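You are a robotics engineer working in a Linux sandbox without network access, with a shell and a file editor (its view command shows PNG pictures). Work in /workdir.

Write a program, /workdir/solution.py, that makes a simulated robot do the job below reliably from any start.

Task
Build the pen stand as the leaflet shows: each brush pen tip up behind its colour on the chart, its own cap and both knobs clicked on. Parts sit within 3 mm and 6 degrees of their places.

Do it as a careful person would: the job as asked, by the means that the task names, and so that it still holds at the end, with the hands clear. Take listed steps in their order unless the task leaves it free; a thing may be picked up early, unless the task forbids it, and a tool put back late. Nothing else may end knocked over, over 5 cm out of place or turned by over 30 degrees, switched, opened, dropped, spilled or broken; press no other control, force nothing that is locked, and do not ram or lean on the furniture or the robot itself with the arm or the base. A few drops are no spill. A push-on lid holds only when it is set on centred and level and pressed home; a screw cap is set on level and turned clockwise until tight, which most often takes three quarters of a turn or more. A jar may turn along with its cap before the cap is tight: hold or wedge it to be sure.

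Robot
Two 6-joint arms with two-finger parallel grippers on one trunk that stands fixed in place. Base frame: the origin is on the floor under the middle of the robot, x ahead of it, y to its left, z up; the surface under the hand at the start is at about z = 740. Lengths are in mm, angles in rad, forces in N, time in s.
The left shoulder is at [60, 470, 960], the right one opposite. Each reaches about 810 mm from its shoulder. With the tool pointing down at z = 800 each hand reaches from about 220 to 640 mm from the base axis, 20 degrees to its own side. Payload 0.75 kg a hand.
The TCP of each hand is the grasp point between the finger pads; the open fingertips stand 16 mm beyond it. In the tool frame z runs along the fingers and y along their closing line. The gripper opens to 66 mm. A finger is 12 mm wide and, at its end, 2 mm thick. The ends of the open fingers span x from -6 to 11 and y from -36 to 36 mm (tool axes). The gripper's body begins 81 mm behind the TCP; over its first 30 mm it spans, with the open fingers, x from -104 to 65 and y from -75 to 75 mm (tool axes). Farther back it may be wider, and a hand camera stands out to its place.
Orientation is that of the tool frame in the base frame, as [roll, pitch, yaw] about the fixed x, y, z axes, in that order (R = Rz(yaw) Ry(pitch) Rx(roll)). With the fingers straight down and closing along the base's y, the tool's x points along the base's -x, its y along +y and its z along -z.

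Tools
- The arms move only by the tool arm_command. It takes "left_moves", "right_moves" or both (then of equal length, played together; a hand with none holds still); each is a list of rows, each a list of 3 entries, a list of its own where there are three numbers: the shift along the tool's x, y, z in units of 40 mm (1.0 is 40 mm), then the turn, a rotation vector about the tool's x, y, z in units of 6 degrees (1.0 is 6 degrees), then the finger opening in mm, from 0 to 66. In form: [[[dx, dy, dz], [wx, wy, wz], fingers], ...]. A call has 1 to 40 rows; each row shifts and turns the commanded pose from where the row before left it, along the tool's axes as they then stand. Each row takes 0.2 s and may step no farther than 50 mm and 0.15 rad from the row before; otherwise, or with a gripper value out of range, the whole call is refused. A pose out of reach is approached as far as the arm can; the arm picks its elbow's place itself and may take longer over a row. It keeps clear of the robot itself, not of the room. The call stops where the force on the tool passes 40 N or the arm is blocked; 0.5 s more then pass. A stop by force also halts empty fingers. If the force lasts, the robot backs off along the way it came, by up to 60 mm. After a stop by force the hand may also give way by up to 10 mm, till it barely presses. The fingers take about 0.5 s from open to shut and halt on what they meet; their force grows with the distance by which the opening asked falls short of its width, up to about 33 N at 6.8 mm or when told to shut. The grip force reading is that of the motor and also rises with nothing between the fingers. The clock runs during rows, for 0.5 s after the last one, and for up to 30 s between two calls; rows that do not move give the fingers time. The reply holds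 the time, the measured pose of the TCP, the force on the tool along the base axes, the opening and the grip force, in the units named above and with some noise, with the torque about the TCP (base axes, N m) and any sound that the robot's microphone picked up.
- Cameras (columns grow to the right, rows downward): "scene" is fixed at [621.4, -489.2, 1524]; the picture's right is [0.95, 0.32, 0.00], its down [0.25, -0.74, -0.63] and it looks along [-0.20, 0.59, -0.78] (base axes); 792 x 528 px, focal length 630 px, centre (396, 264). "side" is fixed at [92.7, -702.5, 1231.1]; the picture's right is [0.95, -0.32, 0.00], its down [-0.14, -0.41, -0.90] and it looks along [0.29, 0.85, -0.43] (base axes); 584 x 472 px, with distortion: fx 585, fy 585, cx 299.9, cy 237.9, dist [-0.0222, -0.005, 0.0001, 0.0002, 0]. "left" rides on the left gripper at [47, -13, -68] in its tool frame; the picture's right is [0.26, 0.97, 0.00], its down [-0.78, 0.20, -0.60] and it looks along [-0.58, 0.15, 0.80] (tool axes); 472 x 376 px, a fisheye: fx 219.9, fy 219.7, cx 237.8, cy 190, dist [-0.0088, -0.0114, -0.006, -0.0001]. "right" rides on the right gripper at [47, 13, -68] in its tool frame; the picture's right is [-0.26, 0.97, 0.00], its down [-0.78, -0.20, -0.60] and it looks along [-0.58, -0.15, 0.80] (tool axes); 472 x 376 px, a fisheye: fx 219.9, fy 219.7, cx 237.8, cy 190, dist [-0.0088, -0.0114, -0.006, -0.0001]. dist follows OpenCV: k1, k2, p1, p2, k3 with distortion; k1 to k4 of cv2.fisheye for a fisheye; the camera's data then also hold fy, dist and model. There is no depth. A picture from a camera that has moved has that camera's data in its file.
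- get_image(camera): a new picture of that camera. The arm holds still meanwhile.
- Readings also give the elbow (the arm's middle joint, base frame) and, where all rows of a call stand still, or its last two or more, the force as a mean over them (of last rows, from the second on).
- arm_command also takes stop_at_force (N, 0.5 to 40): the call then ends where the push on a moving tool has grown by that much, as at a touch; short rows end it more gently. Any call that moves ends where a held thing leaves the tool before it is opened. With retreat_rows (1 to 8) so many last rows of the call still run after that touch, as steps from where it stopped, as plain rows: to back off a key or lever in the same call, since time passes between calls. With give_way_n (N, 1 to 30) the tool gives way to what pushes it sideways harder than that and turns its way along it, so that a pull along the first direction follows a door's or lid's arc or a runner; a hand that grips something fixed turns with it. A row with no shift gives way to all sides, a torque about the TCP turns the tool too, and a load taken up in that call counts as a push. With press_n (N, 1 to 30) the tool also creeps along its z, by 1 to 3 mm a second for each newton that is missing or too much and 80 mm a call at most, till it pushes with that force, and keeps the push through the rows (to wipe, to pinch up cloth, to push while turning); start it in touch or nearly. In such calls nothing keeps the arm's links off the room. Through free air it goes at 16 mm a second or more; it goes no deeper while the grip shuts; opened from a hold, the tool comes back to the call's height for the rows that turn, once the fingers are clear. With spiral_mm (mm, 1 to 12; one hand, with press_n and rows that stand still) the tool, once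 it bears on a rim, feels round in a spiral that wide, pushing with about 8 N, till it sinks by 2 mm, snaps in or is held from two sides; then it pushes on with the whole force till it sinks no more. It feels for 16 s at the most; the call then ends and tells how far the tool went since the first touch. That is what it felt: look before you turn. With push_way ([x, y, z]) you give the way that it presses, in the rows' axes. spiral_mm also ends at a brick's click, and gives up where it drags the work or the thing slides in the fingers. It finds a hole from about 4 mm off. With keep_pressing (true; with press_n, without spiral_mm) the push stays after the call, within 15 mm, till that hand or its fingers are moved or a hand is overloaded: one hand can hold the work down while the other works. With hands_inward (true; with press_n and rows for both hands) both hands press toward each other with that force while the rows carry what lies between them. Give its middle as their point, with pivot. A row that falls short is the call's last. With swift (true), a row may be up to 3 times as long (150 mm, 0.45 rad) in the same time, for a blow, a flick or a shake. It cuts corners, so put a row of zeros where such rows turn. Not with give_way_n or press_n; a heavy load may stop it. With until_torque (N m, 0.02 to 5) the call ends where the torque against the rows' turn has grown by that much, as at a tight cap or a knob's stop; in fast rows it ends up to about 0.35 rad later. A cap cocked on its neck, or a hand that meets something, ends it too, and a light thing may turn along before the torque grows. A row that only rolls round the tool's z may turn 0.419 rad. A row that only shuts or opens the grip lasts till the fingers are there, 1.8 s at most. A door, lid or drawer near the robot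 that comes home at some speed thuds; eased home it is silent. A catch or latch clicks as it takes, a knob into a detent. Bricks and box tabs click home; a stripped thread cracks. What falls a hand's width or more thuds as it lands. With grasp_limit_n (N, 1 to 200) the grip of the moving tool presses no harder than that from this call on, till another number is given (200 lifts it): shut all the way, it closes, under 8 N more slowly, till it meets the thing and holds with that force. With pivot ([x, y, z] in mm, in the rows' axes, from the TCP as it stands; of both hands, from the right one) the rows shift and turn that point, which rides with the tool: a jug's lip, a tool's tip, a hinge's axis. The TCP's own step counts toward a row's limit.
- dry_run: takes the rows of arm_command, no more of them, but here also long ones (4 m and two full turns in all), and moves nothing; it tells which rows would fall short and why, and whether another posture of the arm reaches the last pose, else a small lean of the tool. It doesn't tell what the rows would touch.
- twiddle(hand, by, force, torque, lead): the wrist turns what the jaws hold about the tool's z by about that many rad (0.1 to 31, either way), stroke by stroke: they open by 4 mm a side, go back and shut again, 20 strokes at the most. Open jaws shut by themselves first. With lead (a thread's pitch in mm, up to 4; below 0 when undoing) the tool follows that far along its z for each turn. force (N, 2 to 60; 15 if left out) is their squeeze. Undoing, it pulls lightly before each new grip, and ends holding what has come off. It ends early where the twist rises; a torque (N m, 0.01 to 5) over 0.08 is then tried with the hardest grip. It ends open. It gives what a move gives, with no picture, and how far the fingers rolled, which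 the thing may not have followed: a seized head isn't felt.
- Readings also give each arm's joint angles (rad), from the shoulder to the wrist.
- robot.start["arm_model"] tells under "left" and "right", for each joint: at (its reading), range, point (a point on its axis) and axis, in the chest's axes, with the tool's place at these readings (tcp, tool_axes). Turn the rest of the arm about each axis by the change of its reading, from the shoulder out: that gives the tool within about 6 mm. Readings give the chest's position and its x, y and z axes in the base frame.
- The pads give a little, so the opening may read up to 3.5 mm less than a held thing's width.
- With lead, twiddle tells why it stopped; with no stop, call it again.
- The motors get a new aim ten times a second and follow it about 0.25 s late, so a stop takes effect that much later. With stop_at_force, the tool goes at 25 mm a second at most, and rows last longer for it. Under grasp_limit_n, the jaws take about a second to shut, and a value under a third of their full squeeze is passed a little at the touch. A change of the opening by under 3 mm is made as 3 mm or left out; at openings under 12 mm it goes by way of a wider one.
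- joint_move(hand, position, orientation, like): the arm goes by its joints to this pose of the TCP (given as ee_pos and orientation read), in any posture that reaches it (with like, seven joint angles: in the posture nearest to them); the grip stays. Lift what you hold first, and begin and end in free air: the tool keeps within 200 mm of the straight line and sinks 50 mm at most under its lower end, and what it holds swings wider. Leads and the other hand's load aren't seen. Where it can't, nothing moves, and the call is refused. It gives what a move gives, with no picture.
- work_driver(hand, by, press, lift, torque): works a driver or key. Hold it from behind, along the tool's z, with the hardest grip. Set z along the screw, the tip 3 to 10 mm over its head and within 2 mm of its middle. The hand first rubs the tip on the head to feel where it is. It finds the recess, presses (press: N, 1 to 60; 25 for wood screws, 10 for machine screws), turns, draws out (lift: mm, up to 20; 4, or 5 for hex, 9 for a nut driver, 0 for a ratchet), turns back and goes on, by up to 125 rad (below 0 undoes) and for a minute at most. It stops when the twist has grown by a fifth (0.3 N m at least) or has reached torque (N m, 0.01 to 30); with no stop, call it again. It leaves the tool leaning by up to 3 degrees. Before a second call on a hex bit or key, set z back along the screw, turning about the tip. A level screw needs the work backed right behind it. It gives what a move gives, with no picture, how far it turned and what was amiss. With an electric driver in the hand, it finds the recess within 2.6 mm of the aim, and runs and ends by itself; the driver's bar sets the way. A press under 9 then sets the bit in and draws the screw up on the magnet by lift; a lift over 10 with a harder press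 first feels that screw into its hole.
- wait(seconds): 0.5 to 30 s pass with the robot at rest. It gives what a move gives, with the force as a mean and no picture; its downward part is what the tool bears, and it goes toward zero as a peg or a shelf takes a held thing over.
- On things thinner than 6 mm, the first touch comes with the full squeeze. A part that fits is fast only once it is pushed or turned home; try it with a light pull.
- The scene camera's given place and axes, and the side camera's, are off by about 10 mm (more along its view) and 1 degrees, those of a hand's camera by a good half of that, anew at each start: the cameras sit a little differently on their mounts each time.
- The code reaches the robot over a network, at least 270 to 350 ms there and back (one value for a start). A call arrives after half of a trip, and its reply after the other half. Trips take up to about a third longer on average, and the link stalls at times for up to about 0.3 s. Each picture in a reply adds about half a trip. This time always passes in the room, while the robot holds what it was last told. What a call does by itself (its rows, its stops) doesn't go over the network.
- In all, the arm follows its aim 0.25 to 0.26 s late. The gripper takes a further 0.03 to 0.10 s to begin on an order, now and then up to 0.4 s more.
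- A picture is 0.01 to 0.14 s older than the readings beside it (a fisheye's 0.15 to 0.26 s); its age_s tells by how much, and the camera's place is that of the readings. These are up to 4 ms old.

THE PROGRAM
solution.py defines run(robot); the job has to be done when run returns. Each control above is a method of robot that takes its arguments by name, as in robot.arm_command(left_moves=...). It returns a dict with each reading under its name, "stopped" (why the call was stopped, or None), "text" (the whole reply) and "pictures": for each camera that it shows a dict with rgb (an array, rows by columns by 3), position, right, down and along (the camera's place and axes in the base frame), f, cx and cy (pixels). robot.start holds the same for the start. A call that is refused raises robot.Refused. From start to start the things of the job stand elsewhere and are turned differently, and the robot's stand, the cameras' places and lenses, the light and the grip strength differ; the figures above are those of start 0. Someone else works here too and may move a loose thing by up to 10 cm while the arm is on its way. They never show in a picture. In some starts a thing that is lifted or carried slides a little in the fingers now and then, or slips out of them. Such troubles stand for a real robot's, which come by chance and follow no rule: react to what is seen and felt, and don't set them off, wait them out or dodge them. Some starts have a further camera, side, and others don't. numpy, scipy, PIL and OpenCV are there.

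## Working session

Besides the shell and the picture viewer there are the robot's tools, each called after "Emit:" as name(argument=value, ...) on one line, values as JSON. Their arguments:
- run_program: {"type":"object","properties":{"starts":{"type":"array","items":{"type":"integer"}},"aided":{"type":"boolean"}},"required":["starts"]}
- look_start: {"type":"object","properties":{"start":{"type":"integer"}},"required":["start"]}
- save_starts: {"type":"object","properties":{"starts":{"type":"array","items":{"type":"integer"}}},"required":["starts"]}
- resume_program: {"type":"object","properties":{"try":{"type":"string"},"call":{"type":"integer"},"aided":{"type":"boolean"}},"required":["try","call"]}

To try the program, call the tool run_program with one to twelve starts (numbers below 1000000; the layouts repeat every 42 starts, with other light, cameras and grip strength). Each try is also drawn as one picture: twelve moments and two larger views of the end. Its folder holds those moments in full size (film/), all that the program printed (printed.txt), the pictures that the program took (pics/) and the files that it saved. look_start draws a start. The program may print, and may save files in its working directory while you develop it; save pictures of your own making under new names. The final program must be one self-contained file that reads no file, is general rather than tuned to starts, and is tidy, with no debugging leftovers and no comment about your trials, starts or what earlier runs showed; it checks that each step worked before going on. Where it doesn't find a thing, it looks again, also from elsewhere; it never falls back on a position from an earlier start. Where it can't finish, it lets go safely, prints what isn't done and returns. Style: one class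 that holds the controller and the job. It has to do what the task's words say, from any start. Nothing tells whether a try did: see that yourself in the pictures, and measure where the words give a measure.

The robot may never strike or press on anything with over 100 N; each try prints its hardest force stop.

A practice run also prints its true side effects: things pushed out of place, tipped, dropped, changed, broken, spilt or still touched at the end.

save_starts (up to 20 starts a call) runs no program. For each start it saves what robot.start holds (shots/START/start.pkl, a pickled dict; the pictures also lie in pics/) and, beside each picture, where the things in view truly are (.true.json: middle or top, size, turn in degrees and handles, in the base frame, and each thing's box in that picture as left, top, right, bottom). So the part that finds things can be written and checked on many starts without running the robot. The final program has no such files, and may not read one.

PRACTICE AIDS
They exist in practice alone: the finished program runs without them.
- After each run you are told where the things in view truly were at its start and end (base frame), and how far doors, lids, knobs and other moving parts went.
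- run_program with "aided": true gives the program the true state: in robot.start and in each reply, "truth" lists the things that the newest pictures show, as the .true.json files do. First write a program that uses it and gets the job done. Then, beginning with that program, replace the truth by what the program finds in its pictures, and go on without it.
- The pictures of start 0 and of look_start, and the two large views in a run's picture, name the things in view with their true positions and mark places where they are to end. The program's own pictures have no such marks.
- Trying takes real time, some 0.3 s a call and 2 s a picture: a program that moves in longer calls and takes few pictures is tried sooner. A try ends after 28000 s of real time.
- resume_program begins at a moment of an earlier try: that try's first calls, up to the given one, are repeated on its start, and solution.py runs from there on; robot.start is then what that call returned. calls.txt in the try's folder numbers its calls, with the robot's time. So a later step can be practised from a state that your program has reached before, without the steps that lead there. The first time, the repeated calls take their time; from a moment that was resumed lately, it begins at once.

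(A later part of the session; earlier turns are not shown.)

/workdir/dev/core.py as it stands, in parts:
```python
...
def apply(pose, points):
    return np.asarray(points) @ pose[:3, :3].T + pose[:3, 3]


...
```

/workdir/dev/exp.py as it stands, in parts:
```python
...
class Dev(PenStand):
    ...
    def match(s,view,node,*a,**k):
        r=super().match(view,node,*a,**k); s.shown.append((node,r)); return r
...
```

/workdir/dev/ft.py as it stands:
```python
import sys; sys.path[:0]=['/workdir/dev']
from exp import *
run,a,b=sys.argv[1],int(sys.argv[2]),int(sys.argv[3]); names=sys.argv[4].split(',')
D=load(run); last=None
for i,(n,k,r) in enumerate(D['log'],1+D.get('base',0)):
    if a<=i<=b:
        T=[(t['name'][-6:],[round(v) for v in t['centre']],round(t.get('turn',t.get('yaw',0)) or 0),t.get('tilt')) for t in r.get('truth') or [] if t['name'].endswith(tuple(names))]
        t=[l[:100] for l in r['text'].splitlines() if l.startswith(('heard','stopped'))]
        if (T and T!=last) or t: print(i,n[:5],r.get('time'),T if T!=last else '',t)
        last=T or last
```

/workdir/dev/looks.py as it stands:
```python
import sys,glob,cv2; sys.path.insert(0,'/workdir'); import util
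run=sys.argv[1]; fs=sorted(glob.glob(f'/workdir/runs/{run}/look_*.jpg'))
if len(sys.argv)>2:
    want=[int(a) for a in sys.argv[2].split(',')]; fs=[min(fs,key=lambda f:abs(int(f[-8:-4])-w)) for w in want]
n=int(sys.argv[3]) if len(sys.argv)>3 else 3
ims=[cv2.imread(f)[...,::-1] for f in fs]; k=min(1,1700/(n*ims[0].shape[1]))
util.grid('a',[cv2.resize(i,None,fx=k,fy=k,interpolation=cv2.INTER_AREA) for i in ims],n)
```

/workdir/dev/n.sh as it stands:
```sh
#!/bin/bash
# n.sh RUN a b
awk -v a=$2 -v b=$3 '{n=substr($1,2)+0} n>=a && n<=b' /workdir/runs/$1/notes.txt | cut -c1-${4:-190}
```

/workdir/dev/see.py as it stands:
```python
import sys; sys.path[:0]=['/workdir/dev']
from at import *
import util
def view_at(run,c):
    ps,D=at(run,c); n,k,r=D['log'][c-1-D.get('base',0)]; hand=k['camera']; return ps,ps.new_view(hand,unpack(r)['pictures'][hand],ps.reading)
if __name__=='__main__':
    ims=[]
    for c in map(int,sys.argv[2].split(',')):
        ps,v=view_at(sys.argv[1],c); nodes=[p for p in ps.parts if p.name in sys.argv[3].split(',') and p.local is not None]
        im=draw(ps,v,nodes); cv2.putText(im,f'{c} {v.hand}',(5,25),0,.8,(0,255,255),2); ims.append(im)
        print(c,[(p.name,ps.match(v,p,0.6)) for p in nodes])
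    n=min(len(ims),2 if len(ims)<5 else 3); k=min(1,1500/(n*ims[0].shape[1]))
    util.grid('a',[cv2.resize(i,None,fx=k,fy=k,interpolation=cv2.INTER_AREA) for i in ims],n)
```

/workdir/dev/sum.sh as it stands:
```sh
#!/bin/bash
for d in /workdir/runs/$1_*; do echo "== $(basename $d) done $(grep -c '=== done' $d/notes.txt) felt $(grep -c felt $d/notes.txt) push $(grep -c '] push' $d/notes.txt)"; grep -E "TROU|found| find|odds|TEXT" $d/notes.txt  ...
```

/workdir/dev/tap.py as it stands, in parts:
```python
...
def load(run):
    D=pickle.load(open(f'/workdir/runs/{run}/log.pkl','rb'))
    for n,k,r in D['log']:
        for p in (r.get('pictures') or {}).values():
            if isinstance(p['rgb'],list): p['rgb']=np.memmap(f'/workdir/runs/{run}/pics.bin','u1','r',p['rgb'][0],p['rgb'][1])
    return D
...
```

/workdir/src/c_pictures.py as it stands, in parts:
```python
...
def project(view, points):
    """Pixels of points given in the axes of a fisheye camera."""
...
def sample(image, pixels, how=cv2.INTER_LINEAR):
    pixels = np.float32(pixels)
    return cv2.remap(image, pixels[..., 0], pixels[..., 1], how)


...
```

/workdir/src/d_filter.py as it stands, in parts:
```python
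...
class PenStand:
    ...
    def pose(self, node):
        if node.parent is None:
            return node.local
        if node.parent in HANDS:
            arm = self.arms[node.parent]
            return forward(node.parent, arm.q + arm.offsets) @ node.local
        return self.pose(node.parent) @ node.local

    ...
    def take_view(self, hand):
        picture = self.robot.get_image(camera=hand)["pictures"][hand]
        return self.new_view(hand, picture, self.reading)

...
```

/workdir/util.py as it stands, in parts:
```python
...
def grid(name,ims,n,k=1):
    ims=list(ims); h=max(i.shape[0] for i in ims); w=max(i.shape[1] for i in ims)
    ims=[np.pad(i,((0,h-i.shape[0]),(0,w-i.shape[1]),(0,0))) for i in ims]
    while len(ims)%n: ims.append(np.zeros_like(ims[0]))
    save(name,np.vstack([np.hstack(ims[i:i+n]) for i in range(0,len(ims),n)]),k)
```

```bash
cd /workdir; dev/sum.sh 041 130 8 | grep -v odds; echo; dev/n.sh 041_start33 50 185 | grep -v -E "above|down|off " | cut -c1-170
```

```text
== 041_start33 done 1 felt 1 push 0
[56] found pillar 0.97 orange cap 0.85
[139]    TEXT ['stopped in row 3 (right hand): the force on the tool passed its limit at 44 N (the reading']
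[139] TROUBLE the right hand has met something
[168] TROUBLE the pillar is not where it should be
[175]  find pillar 3 1.14 true [658, -211, 776] t0 est [669.2 -202.5 775.5] up 1.00
[181]  find pillar 3 1.13 true [658, -211, 776] t0 est [665.8 -201.9 775.6] up 1.00
== 041_start40 done 20 felt 2 push 0
[57] found
[635] TROUBLE the left hand does not get to the green cap
== 041_start41 done 20 felt 5 push 0
[57] found
[182]    TEXT ['stopped in row 4 (right hand): the held thing left the tool; the commanded pose is now the']
[182] TROUBLE the deck is not where it should be
[189]  find deck 3 1.29 true [368, -130, 756] t0 est [363.3 -132.5 756.0] up 1.00
== 041_start45 done 5 felt 0 push 0
[56] found
[274] TROUBLE the left hand has met something
[279] TROUBLE the left hand has met something
[284] TROUBLE the left hand has met something
[289] TROUBLE the left hand has met something
[294] TROUBLE the left hand has met something
[299] TROUBLE the left hand has met something
[304] TROUBLE the left hand has met something
== 041_start51 done 1 felt 12 push 0
[56] found
[113] TROUBLE the right hand does not get to the pillar
[120] TROUBLE the right hand does not get to the pillar
[127] TROUBLE the right hand does not get to the pillar
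[135] TROUBLE the right hand does not get to the pillar
[142] TROUBLE the right hand does not get to the pillar
[156] TROUBLE the pillar slid in the fingers
[241] TROUBLE the pillar does not go in
== 041_start52 done 20 felt 0 push 0
[58] found
== 041_start58 done 20 felt 1 push 0
[57] found
[623] TROUBLE the yellow cap slid in the fingers
== 041_start72 done 20 felt 2 push 0
[58] found orange pen 1.01 green pen 1.10 pink pen 0.97

[56] found pillar 0.97 orange cap 0.85
[100] plan pillar take  left grip 27.00 [-2.3 0.0 36.0] lean 27.02 q [45.0 58.0 54.0 0.0 41.0 0.0] gape 16 cost 1.45
[105]  look l pillar 0.94 0.97 true [518, -2, 776] t0 est [523.8 5.0 775.9]
[109]  track l [0.91] [-1.9 0.1 1.8 -0.0 0.3 0.0] doubt 1.08 w 16.50 true [519, -2, 816] t0 est [523.8 6.3 817.2]
[109] plan pillar put GOAL left grip 27.32 [-0.6 -0.2 34.2] lean 27.05 q [55.0 38.0 93.0 -37.0 46.0 97.0] gape 16 cost 1.16
[111]  track l f1.00 [0.98] [-1.9 0.2 1.8 -0.0 0.4 0.0] doubt 0.62 w 16.50 true [409, 120, 821] t1 est [412.8 125.5 821.6]
[113]  track l f1.00 [0.96] [-1.8 0.2 1.7 -0.0 0.4 0.0] doubt 0.56 w 16.50 true [408, 120, 808] t0 est [411.8 125.7 809.0]
[119]    TEXT ['the left tool went since the first touch: [-0.6, 0.7, -12.4]', 'stopped in row 2 (left hand): it sank and bears again, or is held from two sides; the comm
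[120]  track l f0.92 [0.99] [-2.2 0.2 1.8 0.0 1.5 -0.0] doubt 0.93 w 16.50 true [409, 119, 787] t0 est [412.4 125.0 787.7]
[120]   felt [-0.2 -0.3 -0.0 -0.5 0.7 0.1] F [-1.1 1.2 6.1]
[122]  track l f0.92 [0.96] [-2.2 0.2 1.8 0.1 1.4 -0.0] doubt 0.96 w 16.50 true [410, 119, 793] t0 est [412.8 124.8 794.2]
[124]  track r f0.96 [0.88, 0.81, 0.75, 0.65] [-2.1 0.2 1.8 0.1 1.4 -0.0] doubt 0.53 w 16.50 true [410, 119, 794] t0 est [413.5 125.6 795.3]
[132]  seated l pillar 1.05 0.49 False true [410, 119, 787] t0 est [413.0 125.2 787.8]
[132] === done pillar 281
[132] plan pillar take  right grip 15.00 [-5.0 -0.0 35.0] lean 15.04 q [37.0 18.0 131.0 14.0 43.0 26.0] gape 16 cost 0.78
[137]  look r pillar 1.00 0.77 true [658, -211, 776] t0 est [248.5 -287.1 759.6]
[139]    TEXT ['stopped in row 3 (right hand): the force on the tool passed its limit at 44 N (the reading']
[139] TROUBLE the right hand has met something
[140] plan pillar take  right grip 15.00 [-0.2 0.0 47.3] lean 13.93 q [35.0 16.0 136.0 22.0 35.0 -135.0] gape 16 cost 1.60
[144]  look r pillar 0.72 0.67 true [658, -211, 776] t0 est [238.5 -278.8 758.4]
[148]  track r [] [-0.0 0.0 0.4 0.0 -0.1 0.0] doubt 2.83 w 14.00 true [658, -211, 776] t0 est [237.5 -280.3 819.4]
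[148] plan pillar put GOAL right grip 14.91 [-0.1 0.0 46.9] lean 14.65 q [45.0 33.0 95.0 -11.0 39.0 36.0] gape 16 cost 0.85
[150]  track r f1.00 [] [-0.0 0.0 0.4 0.0 -0.1 0.0] doubt 3.05 w 14.00 true [658, -211, 776] t0 est [422.2 -135.8 823.4]
[152]  track r f1.00 [0.62] [-1.9 -1.5 7.1 -0.6 -1.5 0.0] doubt 0.92 w 14.00 true [658, -211, 776] t0 est [419.7 -136.3 816.3]
[163]  seated r pillar 0.54 0.38 False true [658, -211, 776] t0 est [423.1 -134.5 787.7]
[165]  seated r pillar 0.53 0.38 False true [658, -211, 776] t0 est [423.2 -134.6 787.7]
[168]  seated l pillar 0.57 0.41 False true [658, -211, 776] t0 est [423.3 -134.3 787.8]
[168] TROUBLE the pillar is not where it should be
[175]  find pillar 3 1.14 true [658, -211, 776] t0 est [669.2 -202.5 775.5] up 1.00
[181]  find pillar 3 1.13 true [658, -211, 776] t0 est [665.8 -201.9 775.6] up 1.00
```

```bash
cd /workdir; dev/n.sh 041_start45 236 282 | cut -c1-190;  python3 dev/ft.py 041_start45 236 285 chart,foot
```

```text
[237]  track l f0.98 d0.71 d0.73 [0.94] [-1.0 0.3 -1.2 0.2 -1.1 -0.2] doubt 2.35 w 1.60 true [536, 42, 842] t19 est [540.7 43.3 841.4]
[239]  track l f0.98 d0.71 d0.71 [0.97] [-1.0 0.4 -1.2 0.3 -1.1 -0.2] doubt 2.10 w 1.60 true [536, 43, 829] t19 est [540.6 43.9 828.7]
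[241]  track r f0.97 d0.86 [0.72, 0.72, 0.61] [-1.3 0.4 -0.9 0.4 -0.7 -0.2] doubt 0.70 w 1.60 true [536, 43, 830] t19 est [540.8 44.1 829.8]
[247]   above [0.1 0.1 -2.1 -0.1 0.0 0.1] F [11.3 -7.0 -3.2]
[248]   down [-0.6 0.8 4.2 0.1 0.1 -0.2] F [-7.9 6.7 1.2]
[249]   down [-0.7 0.3 1.8 0.1 0.2 -0.2] F [-9.1 5.5 -0.4]
[250]   down [0.2 -0.7 1.3 -0.0 -0.1 -0.0] F [9.1 -6.6 -1.0]
[251]   down [-1.8 -3.6 0.6 -0.1 -0.1 -0.6] F [11.7 -7.9 -2.3]
[255]  seated l chart 0.88 0.78 0.83 False true [532, 35, 777] t4 est [535.0 41.5 770.3]
[258]  seated l chart 0.69 0.65 0.83 False true [532, 35, 777] t4 est [536.1 41.6 770.3]
[261]  seated r chart 0.70 0.57 0.86 False true [532, 35, 777] t4 est [536.2 39.7 770.4]
[261] plan chart take  left grip 16.00 [100.1 -0.0 44.3] lean 21.42 q [27.0 60.0 45.0 22.0 76.0 -68.0] gape 6 cost 3.36
[266]  look l chart 0.81 0.76 true [532, 35, 777] t4 est [535.4 38.2 777.2]
[266] off 22 [-2.6 -0.4 -0.4 0.2 0.1 -0.1]
[267] off 0 [0.4 -0.1 -0.7 0.1 0.0 -0.1]
[270]  track l [] [-0.6 -0.0 -0.3 0.0 -0.3 -0.0] doubt 4.06 w 3.20 true [525, 36, 780] t4 est [523.3 39.6 779.6]
[270] plan chart put GOAL left grip 16.26 [100.9 -0.0 44.2] lean 18.69 q [29.0 54.0 55.0 19.0 67.0 -69.0] gape 6 cost 3.32
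[274] TROUBLE the left hand has met something
[275] plan chart put GOAL left grip 16.26 [100.9 -0.0 44.2] lean 18.69 q [29.0 54.0 55.0 19.0 67.0 -69.0] gape 6 cost 8.32
[279] TROUBLE the left hand has met something
[280] plan chart put GOAL left grip 16.26 [100.9 -0.0 44.2] lean 18.69 q [29.0 54.0 55.0 19.0 67.0 -69.0] gape 6 cost 13.32
236 arm_c 470.6 [('d foot', [506, 37, 752], 88, 0), (' chart', [536, 42, 842], 90, 19)] []
238 arm_c 472.6 [('d foot', [506, 37, 752], 88, 0), (' chart', [536, 43, 829], 90, 19)] []
240 arm_c 476.8 [('d foot', [506, 37, 752], 88, 0), (' chart', [536, 43, 830], 90, 19)] []
242 arm_c 479.1 [('d foot', [506, 37, 752], 88, 0), (' chart', [536, 46, 819], 90, 19)] []
243 arm_c 480.5 [('d foot', [506, 37, 752], 88, 0), (' chart', [535, 44, 819], 90, 19)] []
244 arm_c 481.7 [('d foot', [506, 37, 752], 88, 0), (' chart', [535, 44, 821], 90, 19)] []
245 arm_c 483.1 [('d foot', [506, 37, 752], 88, 0), (' chart', [535, 44, 822], 90, 19)] []
246 arm_c 484.4 [('d foot', [506, 37, 752], 88, 0), (' chart', [537, 43, 823], 90, 19)] []
247 arm_c 485.6 [('d foot', [506, 37, 752], 88, 0), (' chart', [535, 43, 820], 90, 19)] []
248 arm_c 487.1 [('d foot', [506, 37, 752], 88, 0), (' chart', [535, 44, 816], 90, 19)] []
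249 arm_c 488.3 [('d foot', [506, 37, 752], 88, 0), (' chart', [535, 44, 814], 90, 19)] []
250 arm_c 489.7 [('d foot', [506, 37, 752], 88, 0), (' chart', [535, 43, 814], 90, 19)] []
251 arm_c 491.4 [('d foot', [506, 37, 752], 88, 0), (' chart', [533, 46, 811], 89, 19)] []
253 arm_c 494.9 [('d foot', [506, 37, 752], 88, 0), (' chart', [532, 35, 777], 89, 4)] []
268 arm_c 539.0 [('d foot', [505, 37, 752], 89, 0), (' chart', [531, 35, 778], 89, 5)] []
269 arm_c 541.0 [('d foot', [499, 38, 755], 91, 1), (' chart', [525, 36, 780], 91, 4)] []
271 arm_c 542.8 [('d foot', [499, 38, 752], 91, 0), (' chart', [526, 37, 777], 91, 5)] []
273 arm_c 546.2 [('d foot', [499, 38, 752], 91, 0), (' chart', [525, 37, 777], 91, 4)] []
274 joint 547.3 [('d foot', [499, 38, 752], 91, 0), (' chart', [525, 37, 777], 91, 5)] []
275 arm_c 549.3 [('d foot', [493, 41, 754], 93, 1), (' chart', [519, 40, 779], 93, 4)] []
276 arm_c 550.6 [('d foot', [501, 43, 754], 89, 1), (' chart', [528, 41, 783], 89, 5)] []
277 joint 551.7 [('d foot', [500, 43, 752], 90, 0), (' chart', [527, 41, 778], 90, 5)] []
278 arm_c 553.9 [('d foot', [501, 43, 752], 89, 0), (' chart', [527, 41, 779], 90, 5)] []
279 joint 555.0 [('d foot', [500, 43, 752], 90, 0), (' chart', [527, 41, 778], 90, 5)] []
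280 arm_c 557.2 [('d foot', [495, 44, 756], 91, 2), (' chart', [522, 42, 782], 91, 4)] []
281 arm_c 558.5 [('d foot', [500, 45, 752], 89, 0), (' chart', [527, 43, 778], 90, 5)] []
282 joint 559.7 [('d foot', [500, 45, 752], 89, 0), (' chart', [527, 43, 779], 89, 5)] []
283 arm_c 561.9 [('d foot', [501, 45, 752], 89, 0), (' chart', [528, 43, 779], 89, 5)] []
285 arm_c 565.1 [('d foot', [495, 44, 755], 91, 1), (' chart', [522, 43, 782], 91, 4)] []
```

```bash
cd /workdir; dev/n.sh 041_start51 100 245 | grep -v -E "above|TEXT" | cut -c1-165 | awk '!/down/ || NR%3==0' | head -70; python3 dev/looks.py 041_start51 110,148,154,165,175,200 3
```

```text
[102]   down [0.7 -0.3 -0.3 -0.2 -0.2 -0.1] F [-4.4 2.5 8.1]
[105]  seated l pillar 1.07 0.61 False true [511, 102, 787] t0 est [515.2 101.4 788.3]
[105] === done pillar 235
[105] plan pillar take  right grip 56.00 [-6.9 0.0 38.7] lean 33.75 q [14.0 59.0 59.0 -25.0 86.0 -43.0] gape 16 cost 1.86
[110]  look r pillar 0.75 0.70 true [539, -440, 749] t90 est [546.5 -435.5 749.5]
[110] off 22 [-1.7 2.4 -3.1 -0.4 -0.4 -0.6]
[113] off 0 [-5.5 4.3 -2.3 0.2 0.1 -0.8]
[113] TROUBLE the right hand does not get to the pillar
[114] plan pillar take  right grip 48.00 [-9.1 -0.0 30.8] lean 41.43 q [15.0 63.0 54.0 -30.0 93.0 138.0] gape 16 cost 2.96
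[118]  look r pillar 0.73 0.78 true [539, -440, 749] t90 est [546.5 -435.5 748.9]
[118] off 22 [1.0 -2.0 -0.8 0.1 0.5 -0.2]
[120] off 0 [5.4 -3.7 -8.2 -1.0 0.3 -0.7]
[120] TROUBLE the right hand does not get to the pillar
[121] plan pillar take  right grip 56.00 [-6.9 0.0 33.7] lean 34.38 q [14.0 59.0 60.0 -26.0 86.0 -43.0] gape 16 cost 7.08
[125]  look r pillar 0.78 0.69 true [539, -440, 749] t90 est [546.7 -435.5 749.1]
[125] off 22 [-1.8 1.5 -3.2 -0.1 0.0 -0.1]
[127] off 0 [-7.6 4.5 -4.1 0.6 -0.3 -0.9]
[127] TROUBLE the right hand does not get to the pillar
[128] plan pillar take  right grip 48.00 [-9.1 -0.0 30.8] lean 42.17 q [16.0 63.0 53.0 -30.0 94.0 138.0] gape 16 cost 8.23
[132]  look r pillar 0.74 0.80 true [539, -440, 749] t90 est [546.5 -435.5 748.7]
[132] off 22 [0.2 -0.0 -0.1 0.5 0.5 -0.2]
[135] off 0 [5.0 -3.2 -4.7 -0.1 0.3 -0.3]
[135] TROUBLE the right hand does not get to the pillar
[136] plan pillar take  right grip 56.00 [-6.9 0.0 33.7] lean 34.84 q [14.0 59.0 59.0 -26.0 86.0 -43.0] gape 16 cost 12.06
[140]  look r pillar 0.78 0.65 true [539, -440, 749] t90 est [547.0 -435.5 748.9]
[140] off 22 [0.9 0.4 -1.4 -0.6 -0.0 0.3]
[142] off 0 [-4.2 2.9 -4.9 0.4 -0.1 -0.7]
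[142] TROUBLE the right hand does not get to the pillar
[143] plan pillar take  right grip 48.00 [-9.1 -0.0 30.8] lean 42.62 q [16.0 64.0 53.0 -31.0 94.0 138.0] gape 16 cost 13.42
[147]  look r pillar 0.77 0.84 true [539, -440, 749] t90 est [546.5 -435.7 748.6]
[147] off 22 [-1.6 0.8 1.2 0.3 0.3 0.1]
[151] off 0 [2.6 -2.2 -2.2 -0.3 0.2 -0.5]
[154]  track r [] [0.5 -0.0 2.8 0.0 -0.0 -0.0] doubt 2.66 w 16.60 true [536, -446, 791] t89 est [545.2 -437.7 789.6]
[154] plan pillar put GOAL right grip 47.99 [-9.6 -0.0 28.1] lean 47.97 q [47.0 46.0 89.0 -73.0 41.0 -65.0] gape 16 cost 2.17
[156]  track r f1.00 [0.86, 0.81, 0.76, 0.69] [3.9 0.3 -0.0 0.9 -8.0 0.0] doubt 0.71 w 16.60 true [532, -158, 815] t173 est [535.2 -158.7 822.4]
[156] TROUBLE the pillar slid in the fingers
[156] plan pillar put GOAL right grip 40.06 [-8.6 0.2 32.4] lean 40.11 q [20.0 50.0 75.0 50.0 54.0 75.0] gape 16 cost 1.43
[159]  track r f1.00 [0.83, 0.8, 0.72, 0.62] [4.0 0.4 -0.4 0.9 -7.9 0.0] doubt 0.58 w 16.60 true [536, -167, 816] t179 est [540.7 -167.8 823.7]
[161]  track r f1.00 [0.86, 0.82, 0.73, 0.67] [4.1 0.4 -0.7 0.9 -8.0 0.0] doubt 0.49 w 16.60 true [530, -159, 801] t179 est [534.3 -160.2 807.8]
[164]   down [1.0 0.0 17.2 -0.1 -0.3 0.2] F [-8.8 -4.0 6.9]
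[166]  track r f1.00 [0.8, 0.78, 0.7, 0.6] [4.1 0.4 -0.8 0.8 -7.9 0.0] doubt 0.56 w 16.60 true [532, -157, 786] t179 est [536.2 -158.5 792.7]
[166]   felt [0.7 -0.1 4.8 -0.1 -0.3 0.2] F [-4.7 -2.5 4.9]
[168]  track r f1.00 [0.83, 0.78, 0.73, 0.63] [4.2 0.4 -1.0 0.8 -8.1 -0.0] doubt 0.56 w 16.60 true [532, -158, 794] t179 est [536.5 -159.5 800.5]
[176]   down [0.6 -0.3 6.4 0.2 -0.3 -0.2] F [0.6 -0.6 1.9]
[180]   pushed [1.0 0.4 4.6 0.5 0.1 -0.7] F [2.2 1.2 0.8]
[182]  track r f1.00 [0.82, 0.78, 0.7, 0.62] [4.2 0.4 -0.8 0.7 -8.1 -0.0] doubt 0.57 w 16.60 true [532, -157, 794] t179 est [536.7 -158.8 800.7]
[187]   down [-0.1 -0.7 8.5 -0.1 -0.2 -0.3] F [-1.6 -0.4 1.5]
[191]   pushed [0.7 0.1 4.8 0.2 0.2 -0.3] F [3.2 1.5 1.2]
[193]  track r f1.00 [0.81, 0.76, 0.7, 0.62] [4.2 0.4 -0.8 0.6 -8.0 -0.0] doubt 0.57 w 16.60 true [531, -158, 791] t179 est [535.5 -159.0 797.7]
[199]   down [-0.3 -0.8 6.9 -0.1 0.2 -0.0] F [0.2 -1.0 1.1]
[203]   pushed [0.3 -0.7 4.7 0.2 0.3 -0.2] F [0.6 1.0 1.4]
[205]  track r f1.00 [0.87, 0.78, 0.69, 0.66] [4.0 0.4 -1.0 0.5 -7.5 -0.0] doubt 0.56 w 16.60 true [532, -156, 792] t179 est [535.9 -157.5 798.7]
[209]   down [0.3 1.6 12.6 0.1 -0.3 0.2] F [-0.2 -0.1 2.2]
[212]   down [0.0 1.3 4.6 0.2 0.1 0.0] F [-7.0 -1.8 7.5]
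[214]   pushed [-0.1 1.1 4.5 0.1 0.1 0.1] F [1.5 0.4 1.1]
[216]  track r f1.00 [0.83, 0.76, 0.72, 0.64] [4.1 0.4 -1.1 0.5 -7.8 -0.0] doubt 0.56 w 16.60 true [531, -158, 791] t180 est [535.4 -159.7 797.1]
[220]   down [1.9 1.2 4.4 0.3 -0.2 -0.2] F [-9.6 -3.8 6.1]
[222]   pushed [2.0 0.9 4.5 0.2 0.2 -0.6] F [-0.2 0.0 0.5]
[224]  track r f1.00 [0.8, 0.76, 0.69, 0.6] [4.1 0.4 -1.1 0.4 -7.7 -0.0] doubt 0.56 w 16.60 true [531, -158, 790] t179 est [535.6 -159.2 796.3]
[227]   down [0.4 0.3 4.5 0.1 -0.1 0.1] F [-0.5 -1.6 6.2]
[229]   pushed [0.0 -0.1 4.5 0.0 0.1 0.0] F [3.1 1.9 0.6]
[231]  track r f1.00 [0.83, 0.78, 0.71, 0.63] [4.2 0.3 -1.1 0.4 -7.9 -0.0] doubt 0.56 w 16.60 true [531, -158, 794] t179 est [535.1 -159.4 800.2]
[233]   down [0.7 0.9 14.6 0.3 -0.1 0.1] F [-6.7 -3.0 1.6]
[236]   down [0.8 -0.4 9.3 -0.1 -0.2 -0.0] F [1.1 0.1 1.7]
[239]   down [0.6 0.1 4.4 0.1 -0.2 -0.0] F [-6.2 -1.9 2.5]
[241]   pushed [0.3 0.0 4.4 0.3 -0.1 -0.1] F [-0.3 0.7 0.2]
[241] TROUBLE the pillar does not go in
[242] plan pillar put GOAL right grip 40.15 [-8.8 -0.1 33.5] lean 40.09 q [47.0 56.0 62.0 -44.0 68.0 -73.0] gape 16 cost 2.54
[245]  track r f0.93 [0.83, 0.76, 0.71, 0.63] [4.2 0.3 -1.0 0.3 -7.9 -0.0] doubt 0.58 w 16.60 true [531, -157, 821] t180 est [535.6 -157.8 828.1]
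```

View /workdir/v/a.png

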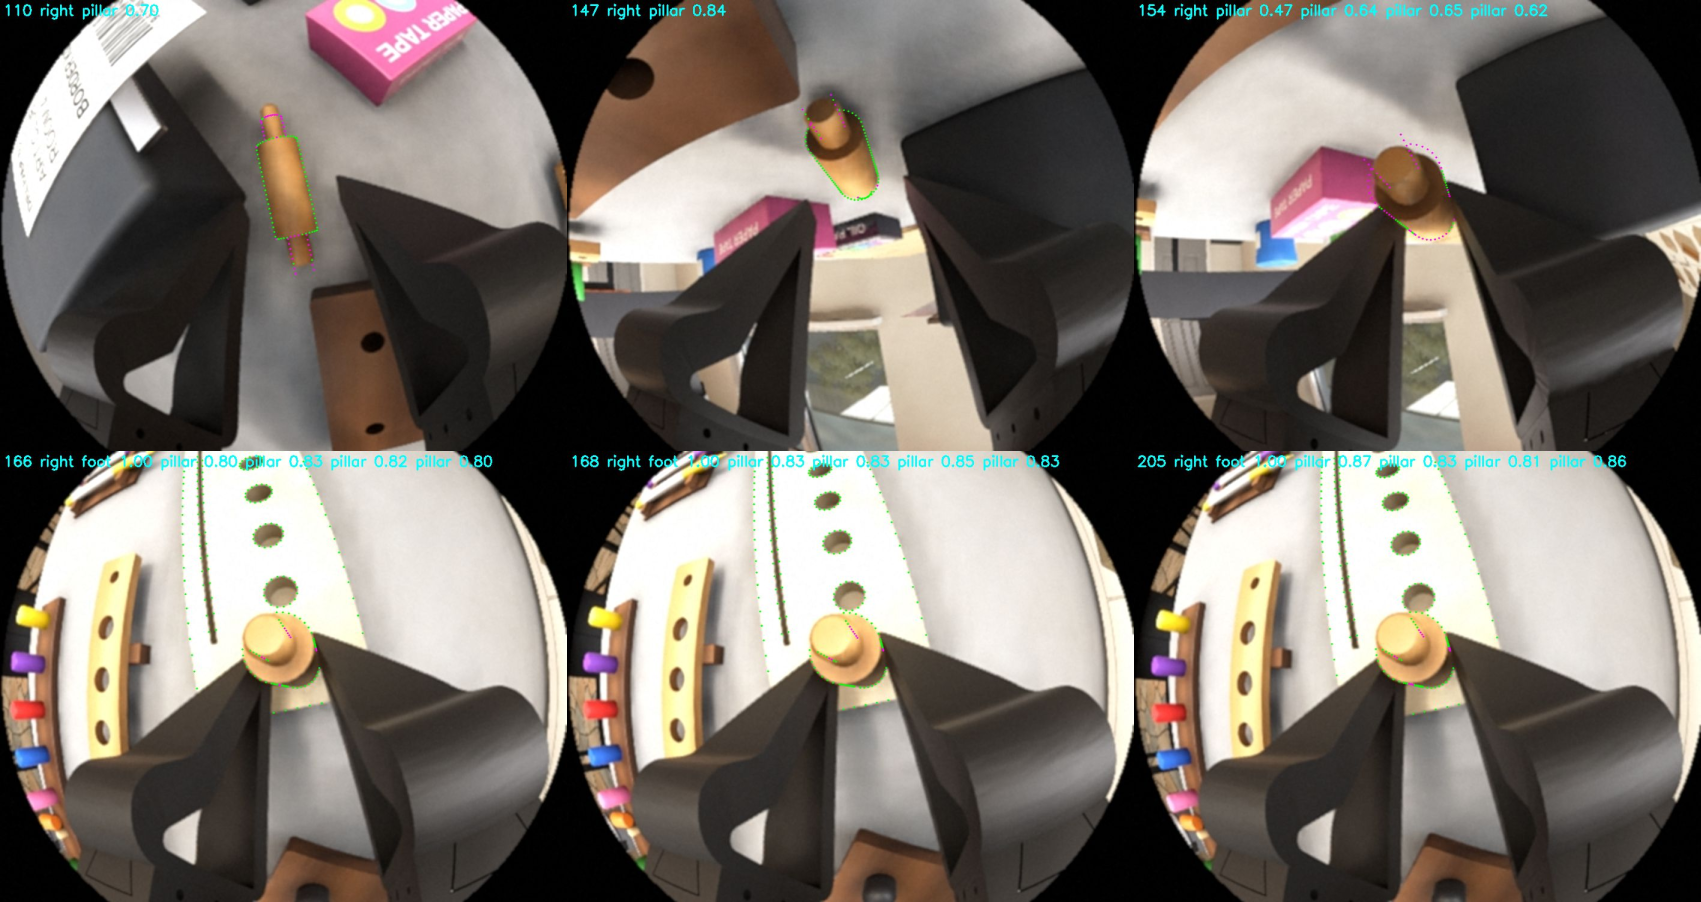

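```bash
cd /workdir; cat dev/at.py; cat > /tmp/o51.py <<'EOF'
import sys; sys.path[:0]=['/workdir/dev']
from see import *
run='041_start51'; D=load(run)
ims=[]
cs=[c for c,(n,k,r) in enumerate(D['log'][:112],1) if n=='get_image' and k['camera']=='right']
for c in cs:
    ps,v=view_at(run,c); P=v.pose[:3,3]
    if norm(P[:2]-(546,-435))<190: print(c,P.round()); ims.append((c,v))
ps,_=view_at(run,110); out=[]
for c,v in ims[:6]:
    xs=np.arange(680,440,-.6); ys=np.arange(-340,-580,-.6)
    X=np.stack([np.repeat(xs[:,None],len(ys),1),np.repeat(ys[None],len(xs),0),np.full((len(xs),len(ys)),740.)],-1)
    im=np.uint8(sample(v.rgb,project(v,apply(inv(v.pose),X))).clip(0,255))
    for b,T in ps.furniture:
        cl=apply(T,b.cloud)
        for p in cl: cv2.circle(im,(int((-340-p[1])/.6),int((680-p[0])/.6)),2,(255,0,0) if p[2]>800 else (0,255,0),-1)
    cv2.putText(im,str(c),(5,25),0,.8,(0,255,255),2); out.append(im)
util.grid('a',out,4)
EOF
python3 /tmp/o51.py; python3 dev/at.py 041_start51 right 113 120 127 135
```

```text
import sys; sys.path[:0]=['/workdir/dev']
from exp import *
def at(run,call):
    D=load(run); rp=Replay(D); ps=Dev(rp); ps.seen=[]; ps.shown=[]; ps.log=lambda *a:0; base=D.get('base',0)
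    n,hand,b,arms=max([s for s in D['seen'] if s[0]<=call],key=lambda s:s[0]); ps.unflat(b)
    for h,(w,k) in arms.items(): ps.arms[h].width=w; ps.arms[h].holds=ps.nodes[k] if k else None
    ps.reading=[r for n,k,r in D['log'][:call-base] if 'left_ee_pos' in r][-1]; ps.adopt(ps.reading)
    try: ps.furniture=list(pickle.load(open(f'/workdir/runs/{run}/snaps.pkl','rb')).values())[-1]['furniture']
    except Exception: ps.furnish()
    return ps,D
def gaps(ps,hand,lim=12):
    body=ps.moving_solid(hand); T=ps.pose(ps.arms[hand].tool); out=[]
    things=[(p.name,p.shape.solid,ps.pose(p)) for p in ps.parts if p.local is not None and p is not ps.arms[hand].holds]+[(f'furn{i}',*x) for i,x in enumerate(ps.furniture)]
    for name,b,P in things:
        sc=gather([(b,P)]); cl=apply(T,body.cloud); d=distance(cl,sc); g=min(d.min(),distance(apply(inv(T),sc.cloud),body).min())
        if g<lim: out.append(f'{name} {g:.1f} {f(body.cloud[d.argmin()])}')
    cl=apply(T,body.cloud); print(hand,'tcp',f(T[:3,3]),'y',T[:3,1].round(2),'z',T[:3,2].round(2),'table',f(cl[:,2].min()-TABLE),f(body.cloud[cl[:,2].argmin()]),out)
if __name__=='__main__':
    for c in sys.argv[3:]:
        ps,D=at(sys.argv[1],int(c)); gaps(ps,sys.argv[2])
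24 [ 402. -323.  999.]
26 [ 515. -325.  987.]
108 [ 543. -413.  891.]
110 [ 539. -422.  860.]
right tcp [546.4 -425.8 755.3] y [-0.91  0.42  0.  ] z [-0.23 -0.5  -0.83] table 1.88 [-1.5 -35.0 15.0] ['knob 11.6 [-27.0 63.9 -54.0]', 'furn11 9.9 [-15.2 51.4 -22.5]']
right tcp [545.2 -429.8 760.5] y [ 0.91 -0.41  0.01] z [-0.27 -0.61 -0.74] table 3.53 [8.5 -35.0 15.0] ['knob 10.3 [25.4 -63.9 -54.0]', 'furn11 11.4 [15.8 -36.2 -21.0]']
right tcp [545.4 -427.7 755.3] y [-0.91  0.42 -0.  ] z [-0.23 -0.51 -0.83] table 1.94 [-1.5 35.0 15.0] ['knob 10.9 [-27.0 63.9 -54.0]', 'furn10 11.2 [8.5 -35.0 15.0]']
right tcp [544.5 -432.3 758.0] y [ 0.9  -0.43 -0.  ] z [-0.29 -0.61 -0.74] table 1.11 [8.5 35.0 15.0] ['knob 8.3 [28.0 -67.0 -62.0]', 'furn10 10.0 [-1.5 35.0 15.0]', 'furn11 8.9 [63.0 18.7 -70.0]']
```

View /workdir/v/a.png

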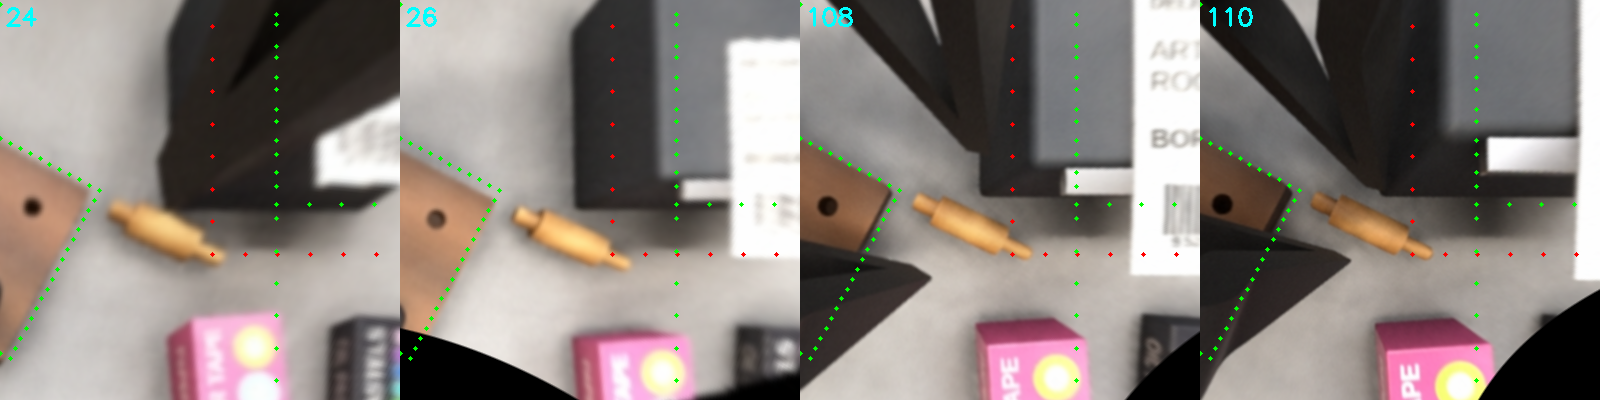

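```bash
cd /workdir; python3 - <<'EOF'
import glob,re,collections,numpy as np
W=collections.defaultdict(list); Sh=collections.defaultdict(list)
for f in sorted(glob.glob('/workdir/runs/0[34]*/notes.txt')):
    part=None
    for l in open(f):
        m=re.match(r'\[(\d+)\] plan (.*?) (take|put)',l)
        if m: part=m.group(2).split()[-1]
        m=re.search(r' track .* w ([\d.]+)',l)
        if m: W[part].append(float(m.group(1)))
        m=re.search(r' look . (?:\w+ )?(\w+) ([\d.]+) ([\d.]+)',l)
        if m: Sh[m.group(1)].append(float(m.group(3)))
for k,v in W.items(): print(k,len(v),np.percentile(v,[0,.5,2,50,98,99.5,100]).round(1))
for k,v in Sh.items(): print(k,len(v),np.percentile(v,[0,2,5,10,50]).round(2))
EOF
dev/n.sh 041_start40 626 645 | cut -c1-170; python3 dev/at.py 041_start40 left 635; for d in runs/03[48]_* runs/04[01]_*; do grep -H "seated . chart" $d/notes.txt | tail -n +2 | sed 's/runs.//;s/.notes.txt//' | cut -c1-110; done | head -30; grep -h -A3 "plan chart put" runs/03[48]_*/notes.txt runs/04[01]_*/notes.txt | grep -o " t[0-9]* est" | sort | uniq -c | sort -rn | head -12
```

```text
pillar 818 [ 6.6  6.7 16.3 16.6 16.8 16.8 16.8]
deck 103 [30.7 30.7 30.7 31.1 31.4 31.4 31.4]
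knob 311 [16.7 16.7 17.3 17.7 18.1 18.2 18.2]
chart 168 [1.6 1.6 1.6 1.9 2.  3.3 4.1]
pen 1031 [11.8 11.9 12.1 12.5 12.8 12.9 12.9]
cap 746 [14.5 14.7 15.  15.4 15.6 15.6 15.7]
pillar 172 [0.39 0.56 0.67 0.81 0.94]
deck 36 [0.92 0.93 0.94 0.95 0.98]
knob 97 [0.43 0.49 0.91 0.98 1.  ]
chart 41 [0.57 0.66 0.69 0.7  0.83]
pen 234 [0.72 0.78 0.81 0.84 0.91]
cap 244 [0.26 0.61 0.81 0.84 0.94]
[629]  look l green cap 1.00 0.97 
[630] off 22 [3.3 2.2 4.0 -0.0 0.6 0.4]
[635] off 0 [-6.5 0.6 -2.9 -0.0 -0.9 0.3]
[635] TROUBLE the left hand does not get to the green cap
[636] plan green cap take  right grip 48.00 [-5.8 0.0 38.5] lean 48.08 q [35.0 42.0 95.0 25.0 86.0 -156.0] gape 16 cost 1.73
[641]  look r green cap 0.94 0.93 
[641] off 22 [-1.1 -1.8 -2.3 0.6 0.6 -0.5]
[642] off 0 [-0.5 -0.9 -1.0 0.3 0.3 -0.5]
[645]  track r [0.9] [0.0 -0.1 -0.3 -0.0 -0.2 -0.0] doubt 2.82 w 15.40 
[645] plan green cap put GOAL right grip 47.78 [-5.6 0.1 38.9] lean 47.75 q [54.0 58.0 39.0 8.0 36.0 -10.0] gape 16 cost 2.92
left tcp [272.4 -210.6 795.4] y [ 1. -0.  0.] z [-0.   -0.64 -0.77] table 38.29 [8.5 -35.0 15.0] []
034_start10:[290]  seated l chart 0.88 0.51 0.48 False true [432, 61, 770] t0 est [432.3 64.3 769.9]
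034_start16:[387]  seated l chart 0.25 0.15 0.05 False true [408, 74, 756] t137 est [437.9 61.7 770.4]
034_start16:[390]  seated r chart 0.35 0.15 0.14 False true [408, 74, 756] t137 est [437.8 61.9 770.4]
034_start19:[307]  seated l chart 0.97 0.52 0.46 False true [538, 99, 770] t0 est [528.5 101.2 770.0]
034_start23:[344]  seated l chart 1.01 0.63 0.52 False true [494, 44, 770] t0 est [492.7 46.7 770.3]
034_start30:[275]  seated l chart 0.93 0.88 0.86 False true [502, 102, 770] t2 est [505.4 98.7 770.1]
034_start30:[278]  seated r chart 0.95 0.85 0.80 False true [502, 102, 770] t2 est [505.5 98.5 770.1]
034_start8:[322]  seated l chart 0.97 0.54 0.58 False true [491, 71, 770] t0 est [496.6 69.8 771.2]
034_start9:[354]  seated l chart 0.96 0.51 0.45 False true [487, -31, 770] t0 est [491.1 -31.0 770.6]
038_start18:[270]  seated l chart 0.77 0.57 0.51 False true [474, 39, 770] t0 est [472.7 27.3 770.5]
038_start20:[321]  seated l chart 0.94 0.55 0.39 False true [544, -35, 770] t0 est [547.1 -35.2 770.8]
038_start21:[545]  seated l chart 1.07 0.92 0.89 False true [449, -16, 770] t0 est [442.3 -13.3 770.6]
038_start21:[548]  seated r chart 1.01 0.65 0.67 False true [449, -16, 770] t0 est [442.1 -14.4 770.5]
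038_start22:[271]  seated l chart 0.99 0.63 0.65 False true [434, 82, 770] t0 est [433.6 79.6 770.3]
038_start25:[279]  seated l chart 1.00 0.63 0.51 False true [488, 33, 770] t0 est [488.3 28.4 770.0]
038_start26:[281]  seated l chart 1.04 0.87 0.74 False true [447, 36, 770] t0 est [451.3 36.3 770.4]
038_start29:[222]  seated l chart 0.97 0.56 0.49 False true [438, 128, 770] t3 est [430.2 128.0 770.3]
040_start31:[258]  seated l chart 0.95 0.79 0.57 False true [489, 59, 770] t1 est [485.2 58.4 770.4]
040_start32:[355]  seated l chart 1.00 0.88 0.77 False true [491, 129, 770] t0 est [493.3 121.3 770.4]
040_start32:[358]  seated r chart 0.96 0.49 0.66 False true [491, 129, 770] t0 est [493.6 121.3 770.5]
040_start34:[352]  seated l chart 0.90 0.52 0.35 False true [488, -42, 770] t3 est [486.4 -43.1 770.6]
040_start36:[272]  seated l chart 0.95 0.56 0.56 False true [488, -17, 770] t0 est [496.4 -23.6 770.5]
040_start37:[259]  seated l chart 0.92 0.70 0.71 False true [446, 79, 770] t0 est [449.6 78.3 771.0]
040_start38:[300]  seated l chart 0.93 0.51 0.58 False true [485, 39, 770] t1 est [487.0 42.5 770.5]
040_start40:[316]  seated l chart 1.00 0.86 0.53 False true [446, 138, 770] t3 est [445.1 136.7 770.0]
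040_start40:[319]  seated r chart 1.01 0.72 0.52 False true [446, 138, 770] t3 est [445.4 136.9 769.9]
041_start40:[286]  seated l chart 1.01 0.91 0.49 False true [445, 138, 770] t0 est [444.2 137.5 769.7]
041_start40:[289]  seated r chart 1.01 0.74 0.50 False true [445, 138, 770] t0 est [444.5 137.7 769.7]
041_start41:[315]  seated l chart 0.92 0.44 0.41 False true [442, 18, 770] t0 est [437.7 14.9 770.2]
041_start45:[258]  seated l chart 0.69 0.65 0.83 False true [532, 35, 777] t4 est [536.1 41.6 770.3]
     55  t4 est
     16  t5 est
      4  t3 est
      3  t7 est
      3  t19 est
```

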